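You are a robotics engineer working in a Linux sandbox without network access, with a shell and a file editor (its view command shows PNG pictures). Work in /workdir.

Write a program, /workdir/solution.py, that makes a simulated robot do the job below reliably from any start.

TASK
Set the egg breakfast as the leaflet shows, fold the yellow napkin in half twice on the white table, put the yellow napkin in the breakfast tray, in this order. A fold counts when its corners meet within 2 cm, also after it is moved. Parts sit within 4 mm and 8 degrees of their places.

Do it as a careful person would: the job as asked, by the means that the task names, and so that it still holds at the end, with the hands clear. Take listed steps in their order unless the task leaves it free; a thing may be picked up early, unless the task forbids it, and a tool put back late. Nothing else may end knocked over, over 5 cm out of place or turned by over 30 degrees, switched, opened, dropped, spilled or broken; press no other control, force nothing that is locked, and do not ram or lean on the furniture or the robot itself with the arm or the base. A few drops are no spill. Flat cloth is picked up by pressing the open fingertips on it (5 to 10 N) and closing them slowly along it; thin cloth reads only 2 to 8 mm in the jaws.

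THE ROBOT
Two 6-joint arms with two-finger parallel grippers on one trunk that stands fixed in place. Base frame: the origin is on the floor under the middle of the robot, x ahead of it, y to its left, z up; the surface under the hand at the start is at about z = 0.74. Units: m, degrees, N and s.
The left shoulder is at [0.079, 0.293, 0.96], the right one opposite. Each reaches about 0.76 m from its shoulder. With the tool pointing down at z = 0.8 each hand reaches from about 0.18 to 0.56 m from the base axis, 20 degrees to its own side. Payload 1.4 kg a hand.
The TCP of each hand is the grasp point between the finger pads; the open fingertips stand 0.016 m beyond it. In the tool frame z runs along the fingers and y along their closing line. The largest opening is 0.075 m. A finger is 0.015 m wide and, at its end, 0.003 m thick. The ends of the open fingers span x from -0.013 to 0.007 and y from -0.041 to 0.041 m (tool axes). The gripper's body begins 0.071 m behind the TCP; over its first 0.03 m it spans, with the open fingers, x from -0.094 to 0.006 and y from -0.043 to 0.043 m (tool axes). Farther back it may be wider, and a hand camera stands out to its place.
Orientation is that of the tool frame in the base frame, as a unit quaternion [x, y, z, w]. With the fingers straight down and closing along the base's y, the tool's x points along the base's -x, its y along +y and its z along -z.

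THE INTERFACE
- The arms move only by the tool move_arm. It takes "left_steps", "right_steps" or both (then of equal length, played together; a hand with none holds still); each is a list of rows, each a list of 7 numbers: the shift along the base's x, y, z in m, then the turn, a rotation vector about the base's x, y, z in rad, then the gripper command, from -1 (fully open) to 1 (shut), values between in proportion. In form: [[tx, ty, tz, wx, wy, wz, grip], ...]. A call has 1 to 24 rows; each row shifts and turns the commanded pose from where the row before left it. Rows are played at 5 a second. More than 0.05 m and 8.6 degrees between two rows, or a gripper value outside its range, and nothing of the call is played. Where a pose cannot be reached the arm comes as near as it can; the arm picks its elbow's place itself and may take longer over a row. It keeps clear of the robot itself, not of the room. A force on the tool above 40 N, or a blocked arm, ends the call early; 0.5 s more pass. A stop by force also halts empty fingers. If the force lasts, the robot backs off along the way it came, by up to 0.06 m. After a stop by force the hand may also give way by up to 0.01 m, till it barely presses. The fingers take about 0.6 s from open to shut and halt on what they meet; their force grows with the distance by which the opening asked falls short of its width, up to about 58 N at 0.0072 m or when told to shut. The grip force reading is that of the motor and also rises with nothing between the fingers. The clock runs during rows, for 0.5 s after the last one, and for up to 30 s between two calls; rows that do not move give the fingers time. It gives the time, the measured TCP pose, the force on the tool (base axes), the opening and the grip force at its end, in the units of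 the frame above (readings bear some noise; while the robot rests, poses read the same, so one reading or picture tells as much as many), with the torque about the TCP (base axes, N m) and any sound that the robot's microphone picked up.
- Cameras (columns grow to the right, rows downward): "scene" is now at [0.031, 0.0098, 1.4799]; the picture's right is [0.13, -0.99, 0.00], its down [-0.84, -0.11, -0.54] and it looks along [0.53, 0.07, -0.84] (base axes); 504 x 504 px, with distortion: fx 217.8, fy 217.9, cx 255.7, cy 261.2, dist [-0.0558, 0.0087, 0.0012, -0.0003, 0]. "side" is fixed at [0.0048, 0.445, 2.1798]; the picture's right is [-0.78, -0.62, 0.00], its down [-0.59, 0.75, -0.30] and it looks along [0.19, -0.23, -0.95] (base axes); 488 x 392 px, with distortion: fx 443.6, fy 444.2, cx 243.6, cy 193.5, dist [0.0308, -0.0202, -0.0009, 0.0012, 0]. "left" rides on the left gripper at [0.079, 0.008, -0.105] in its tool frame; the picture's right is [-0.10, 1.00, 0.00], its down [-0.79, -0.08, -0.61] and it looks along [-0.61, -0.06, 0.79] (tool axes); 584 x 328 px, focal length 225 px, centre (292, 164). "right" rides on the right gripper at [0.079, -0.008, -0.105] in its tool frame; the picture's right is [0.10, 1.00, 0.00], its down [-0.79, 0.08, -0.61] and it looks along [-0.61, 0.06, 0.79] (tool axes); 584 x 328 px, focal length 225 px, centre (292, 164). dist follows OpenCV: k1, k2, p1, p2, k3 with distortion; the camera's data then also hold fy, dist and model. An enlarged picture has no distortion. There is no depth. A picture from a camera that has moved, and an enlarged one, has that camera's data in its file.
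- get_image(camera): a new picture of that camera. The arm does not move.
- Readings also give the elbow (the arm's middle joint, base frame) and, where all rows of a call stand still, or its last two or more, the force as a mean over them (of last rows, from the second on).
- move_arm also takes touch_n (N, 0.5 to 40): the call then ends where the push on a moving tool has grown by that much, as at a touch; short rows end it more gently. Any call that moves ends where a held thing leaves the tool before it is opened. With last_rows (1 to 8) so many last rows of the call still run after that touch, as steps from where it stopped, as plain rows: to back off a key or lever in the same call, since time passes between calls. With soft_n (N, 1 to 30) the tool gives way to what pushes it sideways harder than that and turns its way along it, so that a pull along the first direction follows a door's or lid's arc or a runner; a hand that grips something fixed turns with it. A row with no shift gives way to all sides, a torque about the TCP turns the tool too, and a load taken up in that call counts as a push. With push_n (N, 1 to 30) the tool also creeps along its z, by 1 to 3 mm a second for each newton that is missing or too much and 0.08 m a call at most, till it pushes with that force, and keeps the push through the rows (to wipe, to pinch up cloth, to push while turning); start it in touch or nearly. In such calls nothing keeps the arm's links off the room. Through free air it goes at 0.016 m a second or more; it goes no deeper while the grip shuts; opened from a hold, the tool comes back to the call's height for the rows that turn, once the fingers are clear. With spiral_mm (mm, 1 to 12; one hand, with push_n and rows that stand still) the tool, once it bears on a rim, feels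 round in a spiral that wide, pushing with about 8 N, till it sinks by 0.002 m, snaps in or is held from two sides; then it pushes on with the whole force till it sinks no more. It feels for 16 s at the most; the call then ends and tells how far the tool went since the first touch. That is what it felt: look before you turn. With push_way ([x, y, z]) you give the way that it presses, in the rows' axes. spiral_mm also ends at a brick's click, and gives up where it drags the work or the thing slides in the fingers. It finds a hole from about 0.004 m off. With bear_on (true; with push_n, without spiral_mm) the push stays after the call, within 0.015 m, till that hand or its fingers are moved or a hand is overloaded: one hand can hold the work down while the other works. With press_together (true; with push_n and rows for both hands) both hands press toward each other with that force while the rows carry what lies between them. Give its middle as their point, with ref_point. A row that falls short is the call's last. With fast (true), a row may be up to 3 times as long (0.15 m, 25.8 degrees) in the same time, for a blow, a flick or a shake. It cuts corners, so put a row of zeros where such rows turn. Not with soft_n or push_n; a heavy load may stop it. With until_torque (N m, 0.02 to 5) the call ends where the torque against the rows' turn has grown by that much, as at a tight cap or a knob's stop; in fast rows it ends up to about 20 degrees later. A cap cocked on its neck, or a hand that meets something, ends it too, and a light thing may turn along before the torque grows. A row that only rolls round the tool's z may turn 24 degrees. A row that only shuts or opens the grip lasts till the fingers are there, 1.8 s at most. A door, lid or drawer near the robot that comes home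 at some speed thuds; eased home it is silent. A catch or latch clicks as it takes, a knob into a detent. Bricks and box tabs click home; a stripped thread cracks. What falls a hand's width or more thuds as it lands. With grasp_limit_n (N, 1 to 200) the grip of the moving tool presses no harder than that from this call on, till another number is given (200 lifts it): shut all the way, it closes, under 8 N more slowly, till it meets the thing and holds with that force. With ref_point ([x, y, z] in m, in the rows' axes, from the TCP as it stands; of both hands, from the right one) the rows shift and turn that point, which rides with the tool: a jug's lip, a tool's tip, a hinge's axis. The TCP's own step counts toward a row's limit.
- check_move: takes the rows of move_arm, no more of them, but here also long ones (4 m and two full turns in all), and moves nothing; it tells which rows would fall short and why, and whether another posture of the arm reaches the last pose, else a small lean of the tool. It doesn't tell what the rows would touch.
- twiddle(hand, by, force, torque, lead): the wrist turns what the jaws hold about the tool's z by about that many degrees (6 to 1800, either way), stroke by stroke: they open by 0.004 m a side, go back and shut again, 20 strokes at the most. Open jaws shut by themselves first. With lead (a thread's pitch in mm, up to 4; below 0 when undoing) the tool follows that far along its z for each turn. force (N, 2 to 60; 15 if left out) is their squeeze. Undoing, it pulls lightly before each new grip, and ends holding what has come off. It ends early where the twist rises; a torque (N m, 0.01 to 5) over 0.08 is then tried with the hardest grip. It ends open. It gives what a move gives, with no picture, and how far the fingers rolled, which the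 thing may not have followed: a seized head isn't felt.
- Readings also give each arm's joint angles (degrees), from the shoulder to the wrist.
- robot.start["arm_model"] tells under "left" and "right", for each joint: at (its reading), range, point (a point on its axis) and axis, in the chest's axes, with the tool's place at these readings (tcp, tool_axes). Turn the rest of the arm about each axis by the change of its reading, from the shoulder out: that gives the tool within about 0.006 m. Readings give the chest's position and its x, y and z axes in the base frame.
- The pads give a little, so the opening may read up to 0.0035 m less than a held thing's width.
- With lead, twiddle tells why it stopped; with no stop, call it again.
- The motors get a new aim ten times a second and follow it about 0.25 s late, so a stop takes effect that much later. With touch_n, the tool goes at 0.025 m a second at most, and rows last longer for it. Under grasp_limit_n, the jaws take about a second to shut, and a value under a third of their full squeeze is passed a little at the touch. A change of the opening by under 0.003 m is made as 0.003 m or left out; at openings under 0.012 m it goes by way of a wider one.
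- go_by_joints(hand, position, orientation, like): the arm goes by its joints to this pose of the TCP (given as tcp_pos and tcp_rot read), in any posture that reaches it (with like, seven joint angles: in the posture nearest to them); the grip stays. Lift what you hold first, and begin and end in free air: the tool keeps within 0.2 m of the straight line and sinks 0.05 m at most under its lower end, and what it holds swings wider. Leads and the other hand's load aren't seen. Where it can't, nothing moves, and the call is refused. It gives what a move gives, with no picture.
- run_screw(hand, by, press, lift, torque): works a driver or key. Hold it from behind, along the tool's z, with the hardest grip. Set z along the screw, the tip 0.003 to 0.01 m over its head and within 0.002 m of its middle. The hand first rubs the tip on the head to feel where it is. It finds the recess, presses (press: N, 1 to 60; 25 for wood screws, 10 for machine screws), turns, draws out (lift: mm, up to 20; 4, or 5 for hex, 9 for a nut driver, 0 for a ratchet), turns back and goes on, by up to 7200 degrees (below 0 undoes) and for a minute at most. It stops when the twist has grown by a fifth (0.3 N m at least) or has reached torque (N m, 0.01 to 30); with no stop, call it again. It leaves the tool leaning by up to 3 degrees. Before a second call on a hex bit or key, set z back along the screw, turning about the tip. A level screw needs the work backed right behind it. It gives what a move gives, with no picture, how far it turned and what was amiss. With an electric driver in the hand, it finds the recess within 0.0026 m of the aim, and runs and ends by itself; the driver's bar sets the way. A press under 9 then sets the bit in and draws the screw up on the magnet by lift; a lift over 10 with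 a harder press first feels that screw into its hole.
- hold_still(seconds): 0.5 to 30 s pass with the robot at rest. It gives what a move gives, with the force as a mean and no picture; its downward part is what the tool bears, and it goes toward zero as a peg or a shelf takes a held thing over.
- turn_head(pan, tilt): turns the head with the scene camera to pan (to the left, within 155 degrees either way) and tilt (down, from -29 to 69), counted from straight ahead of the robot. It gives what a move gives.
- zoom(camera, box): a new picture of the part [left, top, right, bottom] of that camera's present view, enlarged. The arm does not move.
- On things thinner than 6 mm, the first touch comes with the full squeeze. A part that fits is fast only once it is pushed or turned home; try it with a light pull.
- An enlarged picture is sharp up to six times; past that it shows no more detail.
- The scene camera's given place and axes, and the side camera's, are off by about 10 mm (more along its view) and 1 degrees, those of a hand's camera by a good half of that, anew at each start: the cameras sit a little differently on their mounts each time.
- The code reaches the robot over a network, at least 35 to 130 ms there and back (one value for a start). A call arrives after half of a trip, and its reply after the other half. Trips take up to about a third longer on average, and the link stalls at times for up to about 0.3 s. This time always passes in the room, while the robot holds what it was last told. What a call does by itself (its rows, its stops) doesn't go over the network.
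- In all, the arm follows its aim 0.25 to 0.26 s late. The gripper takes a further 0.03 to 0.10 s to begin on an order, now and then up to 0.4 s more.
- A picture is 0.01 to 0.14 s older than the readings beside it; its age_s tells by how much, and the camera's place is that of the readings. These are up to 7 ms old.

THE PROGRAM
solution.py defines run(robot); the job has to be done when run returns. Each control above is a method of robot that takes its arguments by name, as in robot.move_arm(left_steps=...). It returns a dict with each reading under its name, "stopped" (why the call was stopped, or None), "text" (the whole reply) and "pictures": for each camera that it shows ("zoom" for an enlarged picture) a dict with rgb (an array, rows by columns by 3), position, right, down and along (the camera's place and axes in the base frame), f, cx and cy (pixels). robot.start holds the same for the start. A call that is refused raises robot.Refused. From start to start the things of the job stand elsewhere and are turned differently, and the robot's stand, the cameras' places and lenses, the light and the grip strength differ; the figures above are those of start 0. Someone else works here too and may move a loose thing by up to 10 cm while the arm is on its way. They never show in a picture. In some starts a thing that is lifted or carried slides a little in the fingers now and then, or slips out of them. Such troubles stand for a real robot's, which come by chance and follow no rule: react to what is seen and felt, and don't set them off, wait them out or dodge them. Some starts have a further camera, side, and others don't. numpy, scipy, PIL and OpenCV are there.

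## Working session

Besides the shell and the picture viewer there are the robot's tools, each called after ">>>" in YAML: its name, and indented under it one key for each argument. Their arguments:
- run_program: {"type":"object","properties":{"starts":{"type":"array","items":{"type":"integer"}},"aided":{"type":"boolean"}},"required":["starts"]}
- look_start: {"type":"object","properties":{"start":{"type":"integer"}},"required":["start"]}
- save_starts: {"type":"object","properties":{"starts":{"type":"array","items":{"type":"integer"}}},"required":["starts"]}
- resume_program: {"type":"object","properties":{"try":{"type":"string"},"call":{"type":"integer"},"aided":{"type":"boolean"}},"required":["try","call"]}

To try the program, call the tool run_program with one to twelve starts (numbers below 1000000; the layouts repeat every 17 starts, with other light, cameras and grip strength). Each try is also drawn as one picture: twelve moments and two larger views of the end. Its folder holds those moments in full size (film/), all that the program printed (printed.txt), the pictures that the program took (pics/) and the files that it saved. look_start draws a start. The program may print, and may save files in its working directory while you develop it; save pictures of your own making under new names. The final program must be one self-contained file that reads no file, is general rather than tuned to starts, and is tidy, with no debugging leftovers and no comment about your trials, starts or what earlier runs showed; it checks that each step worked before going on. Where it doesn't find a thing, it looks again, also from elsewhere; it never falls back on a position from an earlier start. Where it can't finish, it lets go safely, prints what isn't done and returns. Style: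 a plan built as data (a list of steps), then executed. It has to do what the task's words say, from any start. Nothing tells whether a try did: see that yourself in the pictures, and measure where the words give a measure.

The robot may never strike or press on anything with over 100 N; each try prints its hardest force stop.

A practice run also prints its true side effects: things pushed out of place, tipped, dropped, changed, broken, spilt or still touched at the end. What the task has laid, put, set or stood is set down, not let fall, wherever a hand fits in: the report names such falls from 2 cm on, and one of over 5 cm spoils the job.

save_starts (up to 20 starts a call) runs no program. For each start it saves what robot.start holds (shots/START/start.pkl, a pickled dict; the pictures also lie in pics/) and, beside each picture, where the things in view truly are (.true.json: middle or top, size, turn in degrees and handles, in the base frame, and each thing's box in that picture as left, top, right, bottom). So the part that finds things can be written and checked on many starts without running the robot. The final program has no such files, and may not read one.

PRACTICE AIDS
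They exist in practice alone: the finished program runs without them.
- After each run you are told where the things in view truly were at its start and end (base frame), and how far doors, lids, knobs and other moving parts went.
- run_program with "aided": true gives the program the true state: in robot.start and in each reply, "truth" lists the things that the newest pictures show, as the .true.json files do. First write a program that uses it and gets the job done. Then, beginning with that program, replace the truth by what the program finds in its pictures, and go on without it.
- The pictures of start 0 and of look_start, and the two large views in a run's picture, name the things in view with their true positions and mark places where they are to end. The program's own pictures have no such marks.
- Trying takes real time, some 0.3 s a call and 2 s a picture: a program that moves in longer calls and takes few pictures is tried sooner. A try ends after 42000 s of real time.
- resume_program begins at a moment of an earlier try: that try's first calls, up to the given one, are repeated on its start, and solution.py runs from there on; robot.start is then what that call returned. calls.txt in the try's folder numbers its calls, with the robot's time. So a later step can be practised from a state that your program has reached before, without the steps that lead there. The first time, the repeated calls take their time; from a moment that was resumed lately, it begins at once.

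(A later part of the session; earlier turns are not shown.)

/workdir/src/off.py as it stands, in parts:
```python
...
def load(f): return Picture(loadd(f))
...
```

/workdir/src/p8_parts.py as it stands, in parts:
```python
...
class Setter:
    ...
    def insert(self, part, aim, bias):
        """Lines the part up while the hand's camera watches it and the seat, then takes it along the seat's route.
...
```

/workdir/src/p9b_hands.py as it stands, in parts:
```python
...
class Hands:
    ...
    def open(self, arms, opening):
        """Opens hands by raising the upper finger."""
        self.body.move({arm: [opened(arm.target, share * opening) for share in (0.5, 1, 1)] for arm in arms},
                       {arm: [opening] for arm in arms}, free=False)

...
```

View /workdir/tmp/m.png

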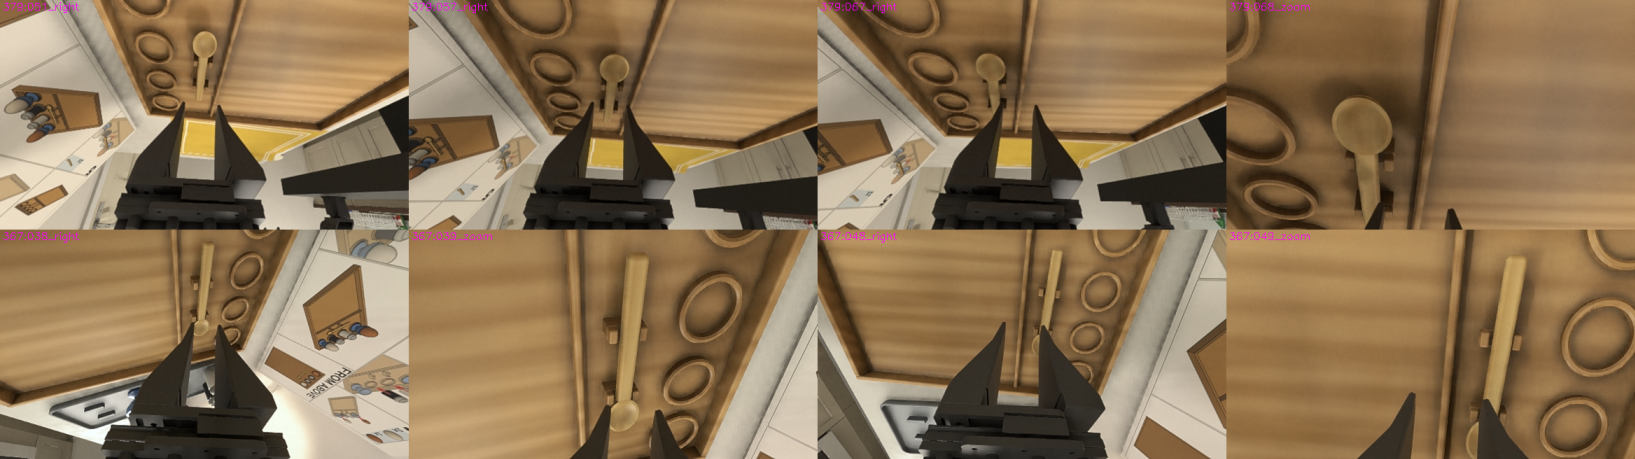

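```bash
cd /workdir; sed -n 1,95p src/p4_robot.py; cat > tmp/sl3.py <<'P'
import sys; sys.path.insert(0,'/workdir/src')
from off import *
for run,s,lo,hi in (('047','379',28,55),('046','379',53,62),('047','367',27,40),('047','367',46,62)):
    d=f'runs/{run}_start{s}'; log=pickle.load(open(d+'/log.pkl','rb')); print('==',run,s)
    for k,(name,args,r) in enumerate(log):
        if lo<=k<=hi and name=='move_arm' and 'right_steps' in args:
            print(k,r['right_joint angles'],r['right_tcp_pos'],r['right_wrist_force'],r['right_torque'],r['right_elbow'])
P
python3 tmp/sl3.py
```

```text
# ---------------------------------------------------------------- the robot

OPEN = 75 * MM
TIP = 16 * MM * Z


class Arm:
    """One arm's kinematics and readings, and the aim that its soft joints need to reach a pose."""
    UPPER, FORE, WRIST, HAND = 0.264, np.array([0.245, 0, 0.06]), 0.074, np.array([0.044, 0, 0.1664])
    FLANGE = np.array([[0, 0, 1.0], [0, 1, 0], [-1, 0, 0]])
    LOW, HIGH = np.radians([[-140, -85, 24, -86, -86, -115], [140, 114, 165, 86, 86, 115]])
    FRICTION = np.radians([0.3, 0.85, 0.6, 0.5, 0.35, 0.4])
    STIFFNESS = np.array([80, 80, 80, 10, 10, 10])
    SHELL = MM * np.array([[-44, 0, -125, 38], [86, -8, -114, 17], [60, -8, -110, 8], [35, -8, -105, 8]] +
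                          [[x, y, -91, 20] for x in (-12, -44, -76) for y in (-36, 0, 36)])
    FINGER = MM * np.array([[5, 1.5, 14, 2], [-3, 1.5, 14, 2], [4, 3, 3, 3.5], [-12, 3, 4, 3.5], [2, 4, -10, 5],
                            [-12, 4, -10, 5], [-26, 4, -10, 5], [-1, 8, -26, 8], [-22, 8, -26, 8], [-42, 7, -27, 7],
                            [-5, 12, -48, 12], [-32, 12, -48, 12], [-62, 11, -49, 11], [-80, 11, -62, 11]])
    BACKLASH = np.radians([0.18, 0, 0, 0.05, 0.07, 0.1])

    def __init__(self, side, start):
        self.side, self.sign = side, 1 if side == 'left' else -1
        self.base = np.array(start['chest position']) + [0.06, 0.3 * self.sign, 0]
        self.errors = np.zeros(15)
        self.read(start)
        self.aim, self.goal, self.way, self.opening = self.forward(self.q), self.q, np.zeros(6), OPEN
        self.load = None
        self.lag = np.c_[np.zeros(6), self.FRICTION]
        self.doubt = np.array([np.diag([f, f / 4]) ** 2 for f in self.FRICTION])
        self.mount = inv(self.aim) @ Picture.placed(start['pictures'][side])

    def read(self, reply):
        turn = Rotation.from_quat(reply[self.side + '_tcp_rot']).as_matrix()
        self.q = self.inverse(pose(reply[self.side + '_tcp_pos'], turn))
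        self.gap = reply[self.side + '_finger_gap']
        self.force = np.array(reply[self.side + '_wrist_force'])

    def links(self, q):
        """The places of the elbow, of the wrist's two joints and of its motor, and the tool's pose."""
        plane = rot(q[0] * Z)
        elbow = self.base + plane @ (0.02 * X + self.UPPER * rot(q[1] * Y) @ Z)
        knuckle = elbow + plane @ rot((q[1] + q[2] - np.pi / 2) * Y) @ self.FORE
        hand = plane @ rot((q[1] + q[2] + q[3] - np.pi / 2) * Y)
        wrist = knuckle + self.WRIST * hand[:, 0]
        R = hand @ rot(q[4] * Z) @ rot(q[5] * X) @ self.FLANGE
        return elbow, knuckle, wrist, wrist + 0.065 * hand[:, 2], pose(wrist + R @ self.HAND, R)

    def forward(self, q):
        return self.links(q)[-1]

    def spheres(self, T, opening):
        """Centres and radii of spheres that make up the arm with its tool at T, the fingers last."""
        elbow, knuckle, wrist, motor, _ = self.links(self.inverse(T))
        shares = np.linspace(0, 1, 7)[:, None]
        crook = elbow + 0.3 * rot(0.5 * unit(np.cross(knuckle - elbow, elbow - self.base))) @ (knuckle - elbow)
        links = np.vstack([self.base + shares * (elbow - self.base), crook + shares * (knuckle - crook), wrist, motor])
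        radii = np.array([60, 45, 40, 40, 40, 48, 55, 52, 46, 40, 40, 40, 42, 44, 42, 44]) * MM
        hand = np.vstack([self.SHELL * [1, -self.sign, 1, 1]] +
                         [(self.FINGER + [0, opening / 2, 0, 0]) * [1, side, 1, 1] for side in (-1, 1)])
        return np.vstack([links, apply(T, hand[:, :3])]), np.r_[radii, hand[:, 3]]

    def guard(self, T):
        """How far the arm stays from the room that the robot keeps free round its deck, mast and shoulder."""
        centres, radii = self.spheres(self.forward(self.joints(T)), OPEN)
        radii[[13, 17]] += 10 * MM
        radii[-2 * len(self.FINGER):] += 12 * MM
        centres, radii = centres[9:], radii[9:]
        deck = outside(centres, [-1, -0.427, 0.788], [0.16, 0.427, 0.848])
        mast = np.hypot(centres[:, 0] + 0.038, centres[:, 1]) - 0.02
        shoulder = np.linalg.norm(np.maximum(centres - self.base, [-1, -1, 0]), axis=1) - 0.056
        return float((np.min([deck, mast, shoulder], axis=0) - radii).min())

    def inverse(self, T):
        """The joint angles for a pose; beyond the arm's reach the elbow is under its limit."""
        wrist = apply(T, -self.HAND) - self.base
        swing = heading(wrist)
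        M = rot(-swing * Z) @ T[:3, :3] @ self.FLANGE.T
        pitch = np.arctan2(-M[2, 0], M[0, 0])
        out = np.hypot(wrist[0], wrist[1]) - 0.02 - self.WRIST * np.cos(pitch)
        up = wrist[2] + self.WRIST * np.sin(pitch)
        fore = norm(self.FORE)
        cosine = (out ** 2 + up ** 2 - self.UPPER ** 2 - fore ** 2) / (2 * self.UPPER * fore)
        bend = np.arccos(max(cosine, -1)) if cosine < 1 else -np.sqrt(2 * cosine - 2)
        shoulder = np.arctan2(out, up) - np.arctan2(fore * np.sin(bend), self.UPPER + fore * np.cos(bend))
        elbow = bend + np.arctan2(self.FORE[2], self.FORE[0])
        return np.array([swing, shoulder, elbow, wrap(pitch + np.pi / 2 - shoulder - elbow),
                         np.arcsin(np.clip(M[1, 0], -1, 1)), np.arctan2(-M[1, 2], M[1, 1])])

    def slip(self, q, errors):
        """How far the links stand from the motors' angles: by a fixed offset and by their weight."""
        upper, fore, hand = np.sin(q[1]), np.sin(q[1] + q[2] - 0.24), np.sin(q[1] + q[2] + q[3])
        return errors[:6] + np.r_[0, errors[6:9] * [upper + 0.6 * fore, fore + 0.4 * hand, hand], 0, 0]

    def true(self, q, errors):
== 047 379
29 [23.0, 52.8, 0.0, 80.5, 25.1, 88.1, -64.2] [0.5527, -0.1277, 0.7636] [-6.7, -2.3, 4.8] [0.1, -0.15, -0.07] [0.2721, -0.2099, 1.1201]
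30 [23.2, 53.0, 0.0, 80.4, 24.8, 88.2, -64.2] [0.5535, -0.1263, 0.763] [-2.4, -0.7, 0.7] [0.06, 0.0, 0.01] [0.272, -0.2089, 1.119]
31 [22.9, 44.8, 0.0, 83.2, 30.4, 88.1, -64.4] [0.5405, -0.1344, 0.8119] [4.7, 3.3, -2.2] [0.06, -0.06, -0.06] [0.2501, -0.2201, 1.147]
34 [22.8, 42.5, 0.0, 80.3, 36.7, 88.1, -64.4] [0.5374, -0.1364, 0.8395] [-3.5, -1.2, -3.2] [0.06, -0.1, -0.08] [0.2432, -0.2227, 1.155]
35 [-26.3, 28.4, 0.0, 80.3, 60.7, 90.5, -26.6] [0.4112, -0.4974, 0.9272] [1.0, -0.6, -1.8] [-0.01, -0.06, 0.06] [0.1901, -0.365, 1.1921]
36 [-70.2, 14.5, 0.0, 83.2, 81.3, 91.1, 6.9] [0.1625, -0.5792, 1.0013] [1.2, 0.5, -1.6] [-0.06, -0.03, 0.05] [0.0891, -0.3808, 1.2161]
38 [15.8, 62.9, 0.0, 36.7, 76.3, 68.0, -68.8] [0.5425, -0.1381, 0.855] [0.8, 1.0, 1.1] [-0.06, 0.09, -0.06] [0.3051, -0.2308, 1.0801]
39 [15.1, 68.9, 0.0, 31.3, 75.7, 67.7, -69.1] [0.5557, -0.1402, 0.8271] [2.0, 1.0, 1.8] [-0.09, 0.07, -0.03] [0.3171, -0.231, 1.0549]
42 [16.3, 73.5, 0.0, 32.2, 70.4, 68.1, -67.2] [0.5573, -0.129, 0.7827] [3.5, -0.5, 0.4] [-0.03, 0.08, 0.09] [0.3221, -0.223, 1.0349]
43 [16.5, 72.7, 0.0, 33.8, 69.5, 68.1, -67.6] [0.5557, -0.1276, 0.7824] [-0.4, -0.2, -1.2] [0.09, -0.03, -0.05] [0.3209, -0.223, 1.038]
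44 [16.6, 72.9, 0.0, 32.6, 70.4, 68.2, -68.1] [0.5568, -0.1274, 0.7857] [2.6, 0.8, 0.1] [0.04, 0.08, -0.04] [0.321, -0.222, 1.0377]
47 [16.8, 74.6, 0.0, 33.0, 67.7, 67.1, -67.7] [0.5591, -0.121, 0.7701] [-1.3, -1.0, 1.5] [-0.04, 0.0, 0.03] [0.3229, -0.2209, 1.0299]
48 [16.8, 75.2, 0.0, 32.6, 67.6, 67.4, -67.4] [0.5591, -0.1217, 0.7657] [-10.6, -2.7, 1.2] [0.06, -0.02, 0.04] [0.3229, -0.22, 1.027]
49 [16.8, 75.6, 0.0, 32.0, 68.0, 67.4, -67.3] [0.5591, -0.1215, 0.7655] [-6.0, -1.8, 0.9] [0.07, -0.01, 0.03] [0.3239, -0.2201, 1.0261]
50 [17.1, 77.0, 0.0, 29.1, 69.6, 67.5, -66.7] [0.5592, -0.1186, 0.7654] [-5.6, -2.4, 0.5] [0.07, -0.01, 0.02] [0.325, -0.2179, 1.0189]
51 [16.9, 78.3, 0.0, 26.2, 71.0, 67.4, -66.7] [0.5617, -0.1194, 0.7666] [9.4, 3.0, -1.7] [-0.05, 0.05, -0.01] [0.3261, -0.219, 1.0129]
52 [16.7, 68.2, 0.0, 37.1, 68.2, 67.4, -67.0] [0.558, -0.1231, 0.8079] [-13.1, -2.7, -2.0] [0.02, -0.08, -0.05] [0.314, -0.2238, 1.0581]
55 [16.5, 64.8, 0.0, 32.7, 78.2, 67.4, -67.1] [0.5419, -0.1294, 0.8557] [7.1, 3.1, -1.1] [0.0, 0.02, -0.05] [0.308, -0.2259, 1.0719]
== 046 379
54 [16.5, 75.0, 0.0, 33.9, 67.7, 66.9, -68.1] [0.5546, -0.1243, 0.7624] [-3.1, -1.8, 2.4] [-0.05, -0.03, 0.06] [0.324, -0.222, 1.0279]
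55 [16.5, 76.2, 0.0, 31.4, 68.8, 66.7, -68.1] [0.5571, -0.1228, 0.7625] [-4.3, -1.6, 2.4] [-0.01, -0.05, -0.01] [0.3251, -0.2211, 1.023]
56 [17.1, 77.7, 0.0, 28.3, 70.5, 67.3, -67.4] [0.557, -0.1197, 0.763] [3.1, -1.3, 1.3] [0.07, 0.06, 0.02] [0.326, -0.2181, 1.0159]
57 [17.1, 76.9, 0.0, 30.0, 69.2, 67.1, -67.2] [0.5575, -0.1184, 0.763] [-3.4, -2.1, 0.4] [-0.08, -0.02, 0.06] [0.3249, -0.2189, 1.02]
58 [17.3, 78.1, 0.0, 27.6, 70.5, 66.8, -67.4] [0.5575, -0.1155, 0.7629] [3.1, 0.8, 0.3] [-0.1, 0.1, -0.01] [0.3258, -0.2169, 1.0152]
59 [17.3, 79.9, 0.0, 23.9, 72.3, 66.8, -67.4] [0.5594, -0.1149, 0.763] [5.8, 1.6, 1.9] [0.01, 0.0, -0.02] [0.327, -0.217, 1.0061]
60 [17.0, 70.6, 0.0, 35.0, 69.9, 66.7, -67.8] [0.5528, -0.12, 0.7966] [-14.4, -4.4, 0.3] [-0.03, -0.13, 0.06] [0.3169, -0.2209, 1.0479]
== 047 367
28 [8.9, 50.2, 0.0, 83.3, 23.8, 104.2, 106.5] [0.6015, -0.2151, 0.7825] [-8.4, -2.1, 2.3] [0.01, -0.07, 0.0] [0.2799, -0.2659, 1.1289]
29 [8.9, 50.2, 0.0, 83.2, 23.8, 104.2, 106.5] [0.6023, -0.2148, 0.783] [3.2, 0.3, 0.5] [0.01, 0.1, 0.0] [0.2799, -0.2647, 1.1289]
30 [10.2, 42.7, 0.0, 83.7, 31.6, 104.5, 107.6] [0.588, -0.206, 0.8344] [6.0, 0.9, -0.9] [-0.01, -0.01, 0.01] [0.2559, -0.2651, 1.1541]
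33 [10.3, 40.5, 0.0, 79.8, 38.0, 104.5, 107.6] [0.5883, -0.2055, 0.8661] [3.4, 0.0, -2.9] [0.05, -0.07, 0.03] [0.2479, -0.266, 1.1608]
34 [-75.4, 13.9, 0.0, 81.2, 75.8, 87.8, 1.6] [0.1495, -0.6148, 1.0105] [0.8, -1.8, -0.7] [-0.05, 0.0, -0.04] [0.0809, -0.3809, 1.2161]
36 [-1.5, 58.3, 0.0, 50.8, 66.9, 76.4, 95.9] [0.5778, -0.2317, 0.851] [0.0, 0.1, 0.7] [-0.07, -0.01, 0.01] [0.3039, -0.3062, 1.099]
37 [-1.4, 70.5, 0.0, 27.8, 74.7, 76.2, 96.4] [0.614, -0.2313, 0.8493] [-13.1, 0.7, -0.3] [-0.09, -0.23, 0.01] [0.329, -0.306, 1.048]
40 [-1.8, 66.7, 0.0, 31.5, 76.1, 76.2, 96.0] [0.6026, -0.2344, 0.8651] [8.3, 0.8, 0.9] [-0.04, -0.28, -0.05] [0.3219, -0.3079, 1.064]
== 047 367
46 [8.9, 54.6, 0.0, 62.8, 44.8, 78.8, -73.7] [0.5986, -0.2254, 0.8165] [5.4, 0.1, 2.5] [-0.03, 0.09, -0.06] [0.2919, -0.264, 1.1129]
48 [8.9, 52.0, 0.0, 56.5, 53.8, 78.8, -73.6] [0.5973, -0.2254, 0.8647] [-0.5, -0.2, -2.7] [0.02, -0.09, -0.01] [0.285, -0.265, 1.1229]
49 [3.5, 59.8, 0.0, 43.2, 65.4, 78.2, 16.2] [0.562, -0.2236, 0.8579] [-1.5, 0.0, 0.8] [-0.06, -0.01, 0.07] [0.3081, -0.285, 1.0929]
50 [-1.5, 57.9, 0.0, 50.1, 67.3, 76.7, 97.1] [0.5808, -0.2333, 0.8569] [6.0, -0.8, -0.3] [-0.04, 0.04, 0.02] [0.3038, -0.3058, 1.0998]
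51 [-1.2, 70.7, 0.0, 28.5, 74.6, 76.5, 97.4] [0.6123, -0.2301, 0.8436] [-14.1, -0.1, -0.5] [-0.09, -0.08, 0.0] [0.3291, -0.3051, 1.047]
53 [3.7, 57.7, 0.0, 65.5, 39.4, 90.0, 101.6] [0.6174, -0.2204, 0.7904] [9.1, 0.4, 6.0] [-0.08, 0.27, -0.04] [0.303, -0.284, 1.101]
55 [4.0, 55.2, 0.0, 70.5, 34.8, 89.9, 102.2] [0.6149, -0.2174, 0.7928] [7.3, 0.5, 1.5] [-0.01, 0.07, 0.06] [0.296, -0.2831, 1.1109]
57 [4.0, 55.5, 0.0, 70.1, 35.6, 89.7, 102.1] [0.613, -0.2173, 0.7913] [-6.9, -0.5, 3.2] [-0.01, -0.08, 0.02] [0.2968, -0.283, 1.11]
59 [3.9, 55.3, 0.0, 70.8, 35.0, 89.4, 102.0] [0.6128, -0.2173, 0.7903] [-0.8, -1.2, 5.3] [-0.04, 0.06, 0.0] [0.297, -0.2839, 1.1102]
61 [3.9, 55.4, 0.0, 71.1, 35.9, 89.2, 102.0] [0.6069, -0.2172, 0.7869] [3.1, -1.1, 5.5] [-0.01, 0.13, 0.04] [0.297, -0.2839, 1.1102]
62 [3.9, 55.0, 0.0, 71.2, 35.0, 89.1, 102.2] [0.6109, -0.2171, 0.7911] [0.5, 0.3, 1.1] [-0.03, -0.09, 0.05] [0.296, -0.2841, 1.111]
```

```bash
cd /workdir && cat build.sh && wc -l src/p*.py && grep -n "def " src/p8_parts.py
```

```text
#!/bin/bash
cd /workdir
if [ -z "$1" ]; then cat src/p[0-9]*.py > solution.py; else cat src/p[0-9]*.py src/dev.py "$@" > solution.py; fi
python3 - <<'P'
import ast,collections
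t=ast.parse(open('solution.py').read()); n=collections.Counter()
for s in t.body:
    if isinstance(s,(ast.FunctionDef,ast.ClassDef)): n[s.name]+=1
    elif isinstance(s,ast.Assign):
        for x in s.targets:
            for y in ast.walk(x):
                if isinstance(y,ast.Name) and isinstance(y.ctx,ast.Store): n[y.id]+=1
print('duplicates:',[k for k,v in n.items() if v>1])
P
wc -l solution.py
   145 src/p1_math.py
   263 src/p2_vision.py
   325 src/p3_shapes.py
   286 src/p4_robot.py
   133 src/p5_belief.py
    71 src/p6_find.py
   135 src/p7_cell.py
   574 src/p8_parts.py
   113 src/p9a_napkin_sight.py
   179 src/p9b_hands.py
   620 src/p9c_folder.py
    63 src/p9d_job.py
  2907 total
10:    def __init__(self, name, shape, squeeze, seat, base=None):
25:    def __init__(self, stages, tries):
39:    def __init__(self, T, route, hidden=-1.0):
43:def hover(T):
48:def tilts_by(angles, ways=6):
53:def apparent(shift, ray):
61:    def __init__(self, cell, parts):
69:    def veiled(self, picture, part=None):
79:    def see_tray(self, arm, pictures, within):
90:    def overview(self):
102:    def survey(self):
112:    def outlooks(self, tray):
122:    def view_of(self, part):
126:    def off_walls(self, points):
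130:    def search(self, pictures):
152:    def close_up(self, points, margin):
156:    def inspect(self, part):
174:    def follow(self, part):
186:    def seat_view(self, part):
197:    def sight(self, part):
209:        def fitted(slid):
225:    def check(self, part):
234:    def judge(self, part, pictures):
244:        def fitted(askew):
257:    def holds(self, part):
262:    def site(self, part):
265:    def opening(self, part):
268:    def wall(self, part, place):
272:    def staged(self, part, place, stage):
279:    def rating(self, part, U, place, seating, bound=np.inf):
297:    def reach(self, part, hold, turns, seating):
306:    def seatings(self, part):
309:    def ways(self, part, turns, seating=False, only=None):
317:    def stops(self, part):
327:    def plan(self, part, direct):
332:        def cheapest(picks, ends):
349:    def pick(self, part):
387:    def square(self, part, T):
392:    def raised(self, T, by):
398:    def withdraw(self):
404:    def carry(self, part, T):
418:    def seated(self, part, aim):
423:    def bring(self, part, T):
431:    def insert(self, part, aim, bias):
454:    def place(self, part, T):
470:    def overrun(self, part):
478:    def slide(self, part, overrun):
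501:    def lay(self, part, T):
508:    def let_go(self, room=11 * MM):
518:    def give_up(self, part):
528:    def attempt(self, part):
540:    def set(self, part):
553:    def review(self, limit):
563:    def complete(self, limit):
```

```bash
cd /workdir && sed -n 1,58p src/p8_parts.py && sed -n 225,574p src/p8_parts.py && grep -n "def slack" -A14 src/p4_robot.py
```

```text
# ---------------------------------------------------------------- setting the parts

class Part(Thing):
    """A thing to be set, with the grip force that it bears, its seat and, if it rests on one, another part.

    It is `placed` while it rests in the seat, and `sits` if it does so properly.  `home` is a flat spot that it has left.
    """

    def __init__(self, name, shape, squeeze, seat, base=None):
        super().__init__(shape, None)
        self.name, self.squeeze, self.seat, self.base = name, squeeze, seat, base
        self.doubt, self.home, self.placed, self.sits, self.mistakes = None, None, False, False, []


class Route:
    """The way into a seat.

    The soft arm cannot hit a snug ring or a slot, so the part's low edge is dipped in and drawn against the wall.
    Each stage has its number of rows, the part's lean towards that wall (degrees), how far the part stays back from it
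    and above the seat (mm), the pull towards the wall and the push down (N).  Each try has its shift towards the wall,
    and the height above the seat at which the part counts as in (mm).
    """

    def __init__(self, stages, tries):
        self.stages, self.tries = stages, np.array(tries) * MM


RING = Route([(0, 8, 6, 13, 0, 0), (4, 8, 6, 2, 0, 0), (3, 8, 0, 2, 0, 0.5), (2, 8, 0, 2, 1.8, 0.5), (6, 0, 0, 0, 1.8, 0.5),
              (2, 0, 0, 0, 1, 1.5)], [(0, 2.6), (-2.5, 3.1), (2.5, 3.6), (-1, 4.1)])
BOWL = Route([(0, 0, 0, 11, 0, 0), (5, 0, 0, 0, 0, 0), (2, 0, 0, 0, 0, 2)], [(0, 3.5), (0, 6), (0, 8)])
SLOT = Route([(0, 0, 3, 14, 0, 0), (5, 0, 3, 2, 0, 0), (4, 0, -2, 1, 0.8, 0.2), (2, 0, -2, 1, 1.4, 0.5), (2, 0, 0, 0, 0.8, 1.2)],
             [(0, 3.4), (2.5, 3.6), (-2.5, 3.9), (1, 4.2)])


class Seat:
    """A place in the tray's frame, which covers a part up to the height `hidden`, and the route into it."""

    def __init__(self, T, route, hidden=-1.0):
        self.pose, self.route, self.hidden = T, route, hidden


def hover(T):
    """The pose from which the hand looks at a thing, and goes straight to its grip at T."""
    return shifted(T, 25 * MM * Z - 35 * MM * T[:3, 2])


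def tilts_by(angles, ways=6):
    """Rotation vectors that tip a thing by some angles to all sides, and the one that doesn't."""
    return np.array([0 * X] + [angle * DEG * level(2 * np.pi * k / ways) for angle in angles for k in range(ways)])


def apparent(shift, ray):
    """The length of a shift, with its part along a camera's ray counting less, as that is seen less well."""
    return norm(shift - 0.6 * (shift @ unit(ray)) * unit(ray))


class Setter:
    def check(self, part):
        """Sees how a part has come to rest in its seat: from the hand and, unless a ring holds it, from the head."""
        part.pose, part.placed = self.belief.tray @ part.seat.pose, True
        pictures, tray = [self.seat_view(part)[0]], self.belief.tray
        if part.seat.route is not RING:
            pictures.append(self.veiled(self.overview(), part))
            pictures[0].pose = self.belief.tray @ inv(tray) @ pictures[0].pose
        part.sits = self.judge(part, pictures) < (0.88 if part.seat.route is RING else 0.75)

    def judge(self, part, pictures):
        """Fits a part in its seat, and tells how much of the leeway of 4 mm and 8 degrees it clearly takes up."""
        shape, seat, T = part.shape, part.seat, self.belief.tray @ part.seat.pose
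        doubt, pivot, turns = spread(np.array([2.5, 2.5, 2]) * MM, np.array([8, 2, 3]) * DEG, T), shape.middle, tilts_by([])
        if seat.route is BOWL:
            doubt, pivot, turns = spread(0.6 * MM, 15 * DEG), shape.BALL, tilts_by([11, 23, 36])
        elif seat.route is RING:
            doubt, pivot, turns = spread(2 * MM, 8 * DEG), 0 * X, tilts_by([11, 25])
        seen, pivot = Sunk(shape, seat.hidden), apply(T, pivot)

        def fitted(askew):
            starts = [seek(picture, seen, T, doubt, pivot, 3 * np.sqrt(doubt[0, 0]), turns=turns).x
                      for picture in pictures] if askew else [np.zeros(6)]
            return max((Fit(seen, pictures, T, doubt, 2.5 * MM, pivot, x) for x in starts), key=lambda fit: fit.support)

        fit = likelier(fitted, False, True)
        if fit.support < 0.22:
            raise Trouble(f'the {part.name} has not stayed where it was put')
        part.pose, part.doubt = fit.pose, fit.covariance
        shift = max(apparent(part.middle - apply(T, shape.middle), part.middle - picture.eye) for picture in pictures)
        tilt = norm(between(part.pose[:3, shape.AXIS], T[:3, shape.AXIS]))
        return max(shift / (4 * MM), tilt / (8 * DEG)) - max(0, 0.7 - fit.support)

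    def holds(self, part):
        return -5 * MM < self.arm.gap - part.shape.width < 3 * MM

    # ---- planning

    def site(self, part):
        return (self.belief.tray @ part.seat.pose)[:3, 3]

    def opening(self, part):
        return part.shape.width + 14 * MM

    def wall(self, part, place):
        """The way to the wall that guides a part: a ring's near side, or the slot's side towards the tray's bed."""
        return -self.belief.tray[:3, 1] if part.seat.route is SLOT else unit((self.arm.base - place) * [1, 1, 0])

    def staged(self, part, place, stage):
        """The motion that takes a part from a place to a stage of its route there, and the force at that stage."""
        _, lean, back, height, pull, push = stage
        way = self.wall(part, place)
        x = np.r_[(height * Z - back * way) * MM, lean * DEG * np.cross(Z, way)]
        return nudge(x, place + 0.4 * part.shape.width * way), pull * way - push * Z

    def rating(self, part, U, place, seating, bound=np.inf):
        """The cost of the tool's pose U for a part at a place, where it may be about to be seated."""
        arm = self.arm
        if U[2, 2] > -0.3 or arm.margin(U) < 1.5 * DEG:
            return np.inf
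        poses = [U, hover(U)] + ([self.staged(part, place, part.seat.route.stages[1])[0] @ U] if seating else [])
        margin, q = min(map(arm.margin, poses + [shifted(U, 0.03 * Z)])), arm.inverse(U)
        cost = (max(0, 12 * DEG - margin) / (4 * DEG)) ** 2 + (max(0, 22 * MM - arm.slack(U)) / (5 * MM)) ** 2
        cost += (q[4] / (40 * DEG)) ** 2 + (q[5] / (70 * DEG)) ** 2
        if margin < 1.5 * DEG or cost > bound:
            return np.inf
        cups = [other for other in self.parts if other.shape is CUP and other.sits and norm(other.middle[:2] - place[:2]) < 0.022]
        centres, radii = arm.spheres(U, part.shape.width)
        room = min([self.cell.clearance(arm, P, self.opening(part), [part] + cups, part.shape is SPOON, loaded=False)
                    for P in poses + [blend(U, poses[1], 0.3)]] + [arm.guard(P) - 5 * MM for P in poses] +
                   [3 * (cup.distance(centres) - radii).min() for cup in cups])
        return cost + (max(0, 9 * MM - room) / (2.5 * MM)) ** 2 + 20 * max(0, -room / MM) if room > -4 * MM else np.inf

    def reach(self, part, hold, turns, seating):
        """The cost and the best pose of the tool that has this hold on a part in one of some poses."""
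        best = np.inf, None
        for T, cost in turns:
            if cost < best[0]:
                cost += self.rating(part, T @ hold, T[:3, 3], seating, best[0] - cost)
                best = min(best, (cost, T @ hold), key=first)
        return best

    def seatings(self, part):
        return part.shape.turns(self.belief.tray @ part.seat.pose, part.seat.route is not RING)

    def ways(self, part, turns, seating=False, only=None):
        """For each hold, what reach gives, with the hold's own cost shared between picking and placing."""
        ways = []
        for k, (hold, own) in enumerate(part.shape.holds()):
            cost, U = self.reach(part, hold, turns, seating) if only is None or only[k][1] is not None else (np.inf, None)
            ways.append((cost + own / 2, U, seating))
        return ways

    def stops(self, part):
        """Poses in which a part can be left for a while on a free, flat spot: upright ones first."""
        base, shape = self.arm.base, part.shape
        bed = lattice([-0.045 * X, 0.045 * X], [-0.04 * Y, 0.04 * Y]) + TRAY.BED
        spots = [spot for spot in [*apply(self.belief.tray, bed), *(other.home for other in self.parts if other.home is not None)]
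                 if all(other is part or other.pose is None or other.distance(spot + 0.02 * Z) > 0.04 for other in self.parts)]
        spots = sorted(spots, key=lambda spot: abs(norm((spot - base)[:2]) - 0.35))[:3]
        standing = [pose(spot) for spot in spots if shape in (CUP, SALT, PEPPER)]
        return standing + [shifted(shape.lying(heading(spot - base) + turn * DEG), spot) for turn in (0, -50, 50, -95, 95) for spot in spots]

    def plan(self, part, direct):
        """The tool's poses for picking and placing a part, and whether that is in its seat.

        A part that can't be brought to its seat in one grip is first put down elsewhere, turned a better way.
        """
        def cheapest(picks, ends):
            return min(((a[0] + b[0], a[1]) + b[1:] for a, b in zip(picks, ends)), key=first)

        picks, ends = self.ways(part, part.shape.turns(part.pose, False)), direct
        for stop in self.stops(part):
            if cheapest(picks, ends)[0] < 45:
                break
            later = 15 + cheapest(self.ways(part, part.shape.turns(stop, False), only=ends), ends)[0]
            if later < cheapest(picks, ends)[0]:
                places = self.ways(part, part.shape.turns(stop, True))
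                ends = [min(end, (cost + later, U, False), key=first) for end, (cost, U, _) in zip(ends, places)]
        if cheapest(picks, ends)[0] == np.inf:
            raise Trouble(f'there is no way to grip the {part.name}')
        return cheapest(picks, ends)[1:]

    # ---- doing

    def pick(self, part):
        """Takes a part, and returns the tool's pose for placing it and whether that is in its seat."""
        arm, body, direct = self.arm, self.body, self.ways(part, self.seatings(part), True)
        grip = pose(part.middle + 0.03 * Z, pointing(heading(part.middle - arm.base), 25 * DEG))
        with suppress(Trouble):
            grip = self.plan(part, direct)[0]
        for k in range(3):
            above = hover(grip)
            if norm(arm.target[:3, 3] - above[:3, 3]) > 0.025 or norm(rotvec(above @ inv(arm.target))) > 25 * DEG:
                self.withdraw()
                self.cell.travel({arm: self.raised(above, 0.03)}, {arm: self.opening(part)})
                body.move({arm: arm.line(above, 0.09)}, rest=1)
            elif k:
                break
            (self.inspect if part.doubt is None else self.follow)(part)
            grip, *end = self.plan(part, direct)
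        spot = apply(inv(grip) @ part.pose, part.shape.waist)
        path = arm.line(hover(grip), 0.08) + arm.line(blend(grip, hover(grip), 0.2), 0.07, hover(grip))
        body.move({arm: path}, {arm: [self.opening(part)]}, rest=1)
        for k in range(4):
            self.follow(part)
            if part.shape is SPOON and self.off_walls(part.middle) < 10 * MM:
                part.mistakes.append(part.middle)
                raise Trouble(f'the {part.name} cannot be told from the tray there')
            grip = held_at(apply(part.pose, part.shape.waist), self.square(part, grip), spot)
            if k == 3 or norm(grip[:3, 3] - arm.pose[:3, 3]) < (1.8 + 0.6 * k) * MM:
                break
            body.adjust(arm, grip, free=part.shape is not SPOON)
        held, self.origin = inv(arm.pose) @ part.pose, (arm.pose, part.surface[:, 2].min())
        body.grip(arm, 0, 2, grasp_limit_n=part.squeeze)
        if not self.holds(part):
            raise Trouble(f'the {part.name} is not in the fingers')
        self.anchor = shifted(held, -apply(held, part.shape.waist)[1] * Y)
        if part.home is None and part.seat.route is RING and upright(part.pose):
            part.home = part.pose[:3, 3]
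        arm.load, part.placed = Thing(part.shape, self.anchor), False
        return end

    def square(self, part, T):
        """The tool's rotation, corrected so that the closing line lies across the part's axis."""
        axis = part.pose[:3, part.shape.AXIS]
        return rot(between(T[:3, 1], unit(T[:3, 1] - (T[:3, 1] @ axis) * axis))) @ T[:3, :3]

    def raised(self, T, by):
        """A pose that much higher, drawn back as far as it takes to stay in reach."""
        back = unit((self.arm.base - T[:3, 3]) * [1, 1, 0])
        options = [shifted(T, by * Z + step * back) for step in np.arange(0, 0.05, 0.01)]
        return next((U for U in options if self.arm.margin(U) > 2 * DEG), T)

    def withdraw(self):
        """Lifts the hand clear of the things if it is down among them."""
        arm = self.arm
        if arm.target[2, 3] < SAFE - 0.03:
            self.body.move({arm: arm.line(self.raised(arm.target, SAFE - 0.02 - arm.target[2, 3]), 0.1)})

    def carry(self, part, T):
        """Carries the part to the tool pose T, no higher than it takes to pass all else."""
        arm, routes = self.arm, []
        for height in (0.05, 0.07, 0.09, 0.11, 0.13):
            lifts = [max(TABLE + height - apply(U, arm.load.surface)[:, 2].min(), least)
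                     for U, least in ((arm.target, 0.025), (T, 0.008))]
            start, end = self.raised(arm.target, lifts[0]), self.raised(T, lifts[1])
            swing = [self.raised(U, max(0, min(start[2, 3], end[2, 3]) - U[2, 3])) for U in arm.sweep(end, 0.14, start=start)]
            room = min(min(self.cell.clearance(arm, U, part.shape.width, [part], litter=0.012), arm.guard(U) + 12 * MM) for U in swing)
            routes.append((room, arm.line(start, 0.07) + swing + arm.line(T, 0.08, end)))
            if room > 24 * MM:
                break
        self.body.move({arm: max(routes, key=first)[1]}, rest=1)

    def seated(self, part, aim):
        """The tool's pose that takes the part from where it was just seen to an aim."""
        shift, turn = part.shape.miss(part.pose, self.belief.tray @ aim)
        return nudge(np.r_[shift, turn], apply(part.pose, part.shape.waist * (part.shape is SPOON))) @ self.arm.pose

    def bring(self, part, T):
        """Carries the part over its seat, where the tool is to have the pose T, and returns the part's aim."""
        goal, _ = min(self.seatings(part), key=lambda way: norm(part.shape.miss(T @ self.arm.load.pose, way[0])[1]) / DEG + way[1] / 10)
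        aim = inv(self.belief.tray) @ goal
        self.carry(part, shifted(self.staged(part, self.site(part), part.seat.route.stages[0])[0] @ T, 11 * MM * Z))
        self.sight(part)
        return aim

    def insert(self, part, aim, bias):
        """Lines the part up while the hand's camera watches it and the seat, then takes it along the seat's route.

        The route is shifted towards the guiding wall by the bias.  Returns how far the part has stayed above the aim.
        """
        arm, stages, site = self.arm, part.seat.route.stages, self.site(part)
        start, _ = self.staged(part, site, stages[0])
        for k in range(4):
            self.body.adjust(arm, start @ self.seated(part, aim))
            self.sight(part)
            miss = motion(start @ self.seated(part, aim) @ inv(arm.pose), part.pose[:3, 3])
            if norm(miss[:3] * [1, 1, 0.5]) < (3 + 0.5 * k) * MM and norm(miss[3:]) < 3 * DEG:
                break
        home, path, pushes = shifted(self.seated(part, aim), bias * self.wall(part, site)), [arm.pose], [np.zeros(3)]
        for stage in stages[1:]:
            (offset, push), shares = self.staged(part, self.site(part), stage), np.arange(1, stage[0] + 1) / stage[0]
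            path += [blend(path[-1], offset @ home, share) for share in shares]
            pushes += [pushes[-1] + share * (push - pushes[-1]) for share in shares]
        arm.goal, seen = arm.q, inv(arm.pose) @ part.pose
        self.body.move({arm: path[1:]}, pushes=pushes[1:], free=False)
        self.belief.loosen_tray(1.5 * MM)
        return -part.shape.miss(arm.pose @ seen, self.belief.tray @ aim)[0][2]

    def place(self, part, T):
        """Puts the part in its seat, lets go and looks at the result."""
        arm, aim = self.arm, self.bring(part, T)
        if self.rating(part, self.seated(part, aim), self.site(part), True) == np.inf:
            _, T = self.reach(part, inv(arm.load.pose), self.seatings(part), True)
            if T is None:
                raise Trouble(f'the {part.name} lies badly in the fingers')
            aim = self.bring(part, T)
        for bias, height in part.seat.route.tries:
            if self.insert(part, aim, bias) < height:
                self.let_go()
                return self.check(part)
            self.body.adjust(arm, shifted(arm.pose, 20 * MM * Z), free=False)
            self.sight(part)
        raise Trouble(f'the {part.name} does not go into its place')

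    def overrun(self, part):
        """The shift by which a part that lies flat in its slot is too far along it, or None if it lies otherwise."""
        if part.placed and part.seat.route is SLOT:
            shift, turn = part.shape.miss(part.seat.pose, inv(self.belief.tray) @ part.pose)
            if norm(shift[1:] * [1, 0.7]) < 3 * MM and norm(turn * [0.3, 1, 1]) < 6 * DEG:
                return shift[0] * self.belief.tray[:3, 0]
        return None

    def slide(self, part, overrun):
        """Shifts a part back along its slot.  The hand finds its way to the grip by the tray."""
        arm, body, midway = self.arm, self.body, shifted(self.belief.tray @ part.seat.pose, overrun / 2)
        rolled = [(T, 10 + norm(rotvec(T @ inv(midway))) / DEG) for T, _ in part.shape.turns(midway, True)]
        _, grip, _ = min(self.ways(part, part.shape.turns(midway, False) + rolled), key=first)
        if grip is None:
            raise Trouble(f'there is no way to grip the {part.name}')
        wanted, room = inv(self.belief.tray) @ grip, 21 * MM
        self.cell.travel({arm: self.raised(hover(grip), 0.03)}, {arm: part.shape.width + room})
        body.adjust(arm, hover(grip), 0.09)
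        for share in (0.35, 0):
            grip = inv(self.seat_view(part)[1]) @ self.belief.tray @ wanted
            for k in range(3):
                body.adjust(arm, blend(grip, hover(grip), share), free=share > 0)
                if norm(blend(grip, hover(grip), share)[:3, 3] - arm.pose[:3, 3]) < (2.5 + k) * MM:
                    break
        body.grip(arm, 0, 2, grasp_limit_n=part.squeeze)
        if self.holds(part):
            arm.goal = arm.q
            body.move({arm: arm.line(shifted(arm.pose, -overrun), 0.02)}, rest=1, free=False, pushes=[-1.2 * Z])
        self.let_go(room)
        self.check(part)

    def lay(self, part, T):
        """Puts the part down on a flat spot, with the tool at T."""
        self.carry(part, shifted(T, 12 * MM * Z))
        self.body.adjust(self.arm, T, speed=0.02, free=False)
        self.let_go()
        part.pose = None

    def let_go(self, room=11 * MM):
        """Eases off the arm, opens the fingers by some room and draws back."""
        arm = self.arm
        arm.goal, arm.way = arm.q, np.zeros(6)
        self.body.move({arm: [arm.pose] * 4}, {arm: np.linspace(arm.gap, arm.gap + room, 5)[[0, 1, 2, 4]]}, free=False)
        arm.load, arm.goal = None, arm.q
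        up = shifted(arm.pose, 0.012 * Z)
        away = hover(arm.pose) if arm.margin(hover(arm.pose)) > 0 else self.raised(up, 0.02)
        self.body.move({arm: arm.line(up, 0.04) + arm.line(away, 0.07, up)}, rest=1, free=False)

    def give_up(self, part):
        """Frees the hand after a trouble: what it still holds is put back where it was taken."""
        with suppress(Trouble):
            if self.arm.load and self.holds(part):
                T, floor = self.origin
                self.lay(part, shifted(T, (floor - apply(T, self.arm.load.surface)[:, 2].min()) * Z))
        if self.arm.opening == 0:
            self.let_go()
        part.pose, part.placed, part.sits = None, False, False

    def attempt(self, part):
        """Brings a part one grip nearer to its seat."""
        if part.pose is None:
            self.survey()
        if part.pose is None:
            raise Trouble(f'the {part.name} is not to be seen')
        overrun = self.overrun(part)
        if overrun is not None:
            return self.slide(part, overrun)
        T, seating = self.pick(part)
        (self.place if seating else self.lay)(part, T)

    def set(self, part):
        """Brings a part into its seat, whatever way it lies."""
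        if part.base and not part.base.placed:
            raise Trouble(f'its {part.base.name} is missing')
        for _ in range(9):
            try:
                self.attempt(part)
            except Exception:
                self.give_up(part)
            if part.sits:
                return
        raise Trouble(f'the {part.name} is not in its place')

    def review(self, limit):
        """Looks from the head whether the parts still sit within a share of their leeway; the eggs stand for their cups."""
        picture = self.overview()
        for part in self.parts:
            if part.sits and part.shape is not CUP:
                try:
                    part.sits = self.judge(part, [self.veiled(picture, part)]) < limit
                except Trouble:
                    self.give_up(part)

    def complete(self, limit):
        """Sets anew what is not in its place."""
        self.review(limit)
        for part in self.parts:
            if not part.sits and not any(other.base is part and other.placed for other in self.parts):
                with suppress(Trouble):
                    self.set(part)
        self.withdraw()
        self.cell.park(*self.body.arms)
        missing = [part.name for part in self.parts if not part.sits]
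        if missing:
            raise Trouble('out of place: ' + ', '.join(missing))
118:    def slack(self, T):
119-        """How much farther out than a pose the arm could reach."""
120-        q = self.joints(T)
121-        fore, offset = norm(self.FORE), np.arctan2(self.FORE[2], self.FORE[0])
122-        most, now = (np.sqrt(self.UPPER ** 2 + fore ** 2 + 2 * self.UPPER * fore * np.cos(elbow - offset))
123-                     for elbow in (self.LOW[2], q[2]))
124-        return most - now
125-
126-    def line(self, T, speed=0.12, start=None):
127-        """Poses, one for each row, that ease along the straight line to T."""
128-        start = self.target if start is None else start
129-        step = motion(T @ inv(start), start[:3, 3])
130-        return [blend(start, T, s) for s in eased(max(norm(step[:3]), 0.25 * norm(step[3:])), speed)]
131-
132-    def sweep(self, T, speed=0.18, rise=0.0, start=None):
```

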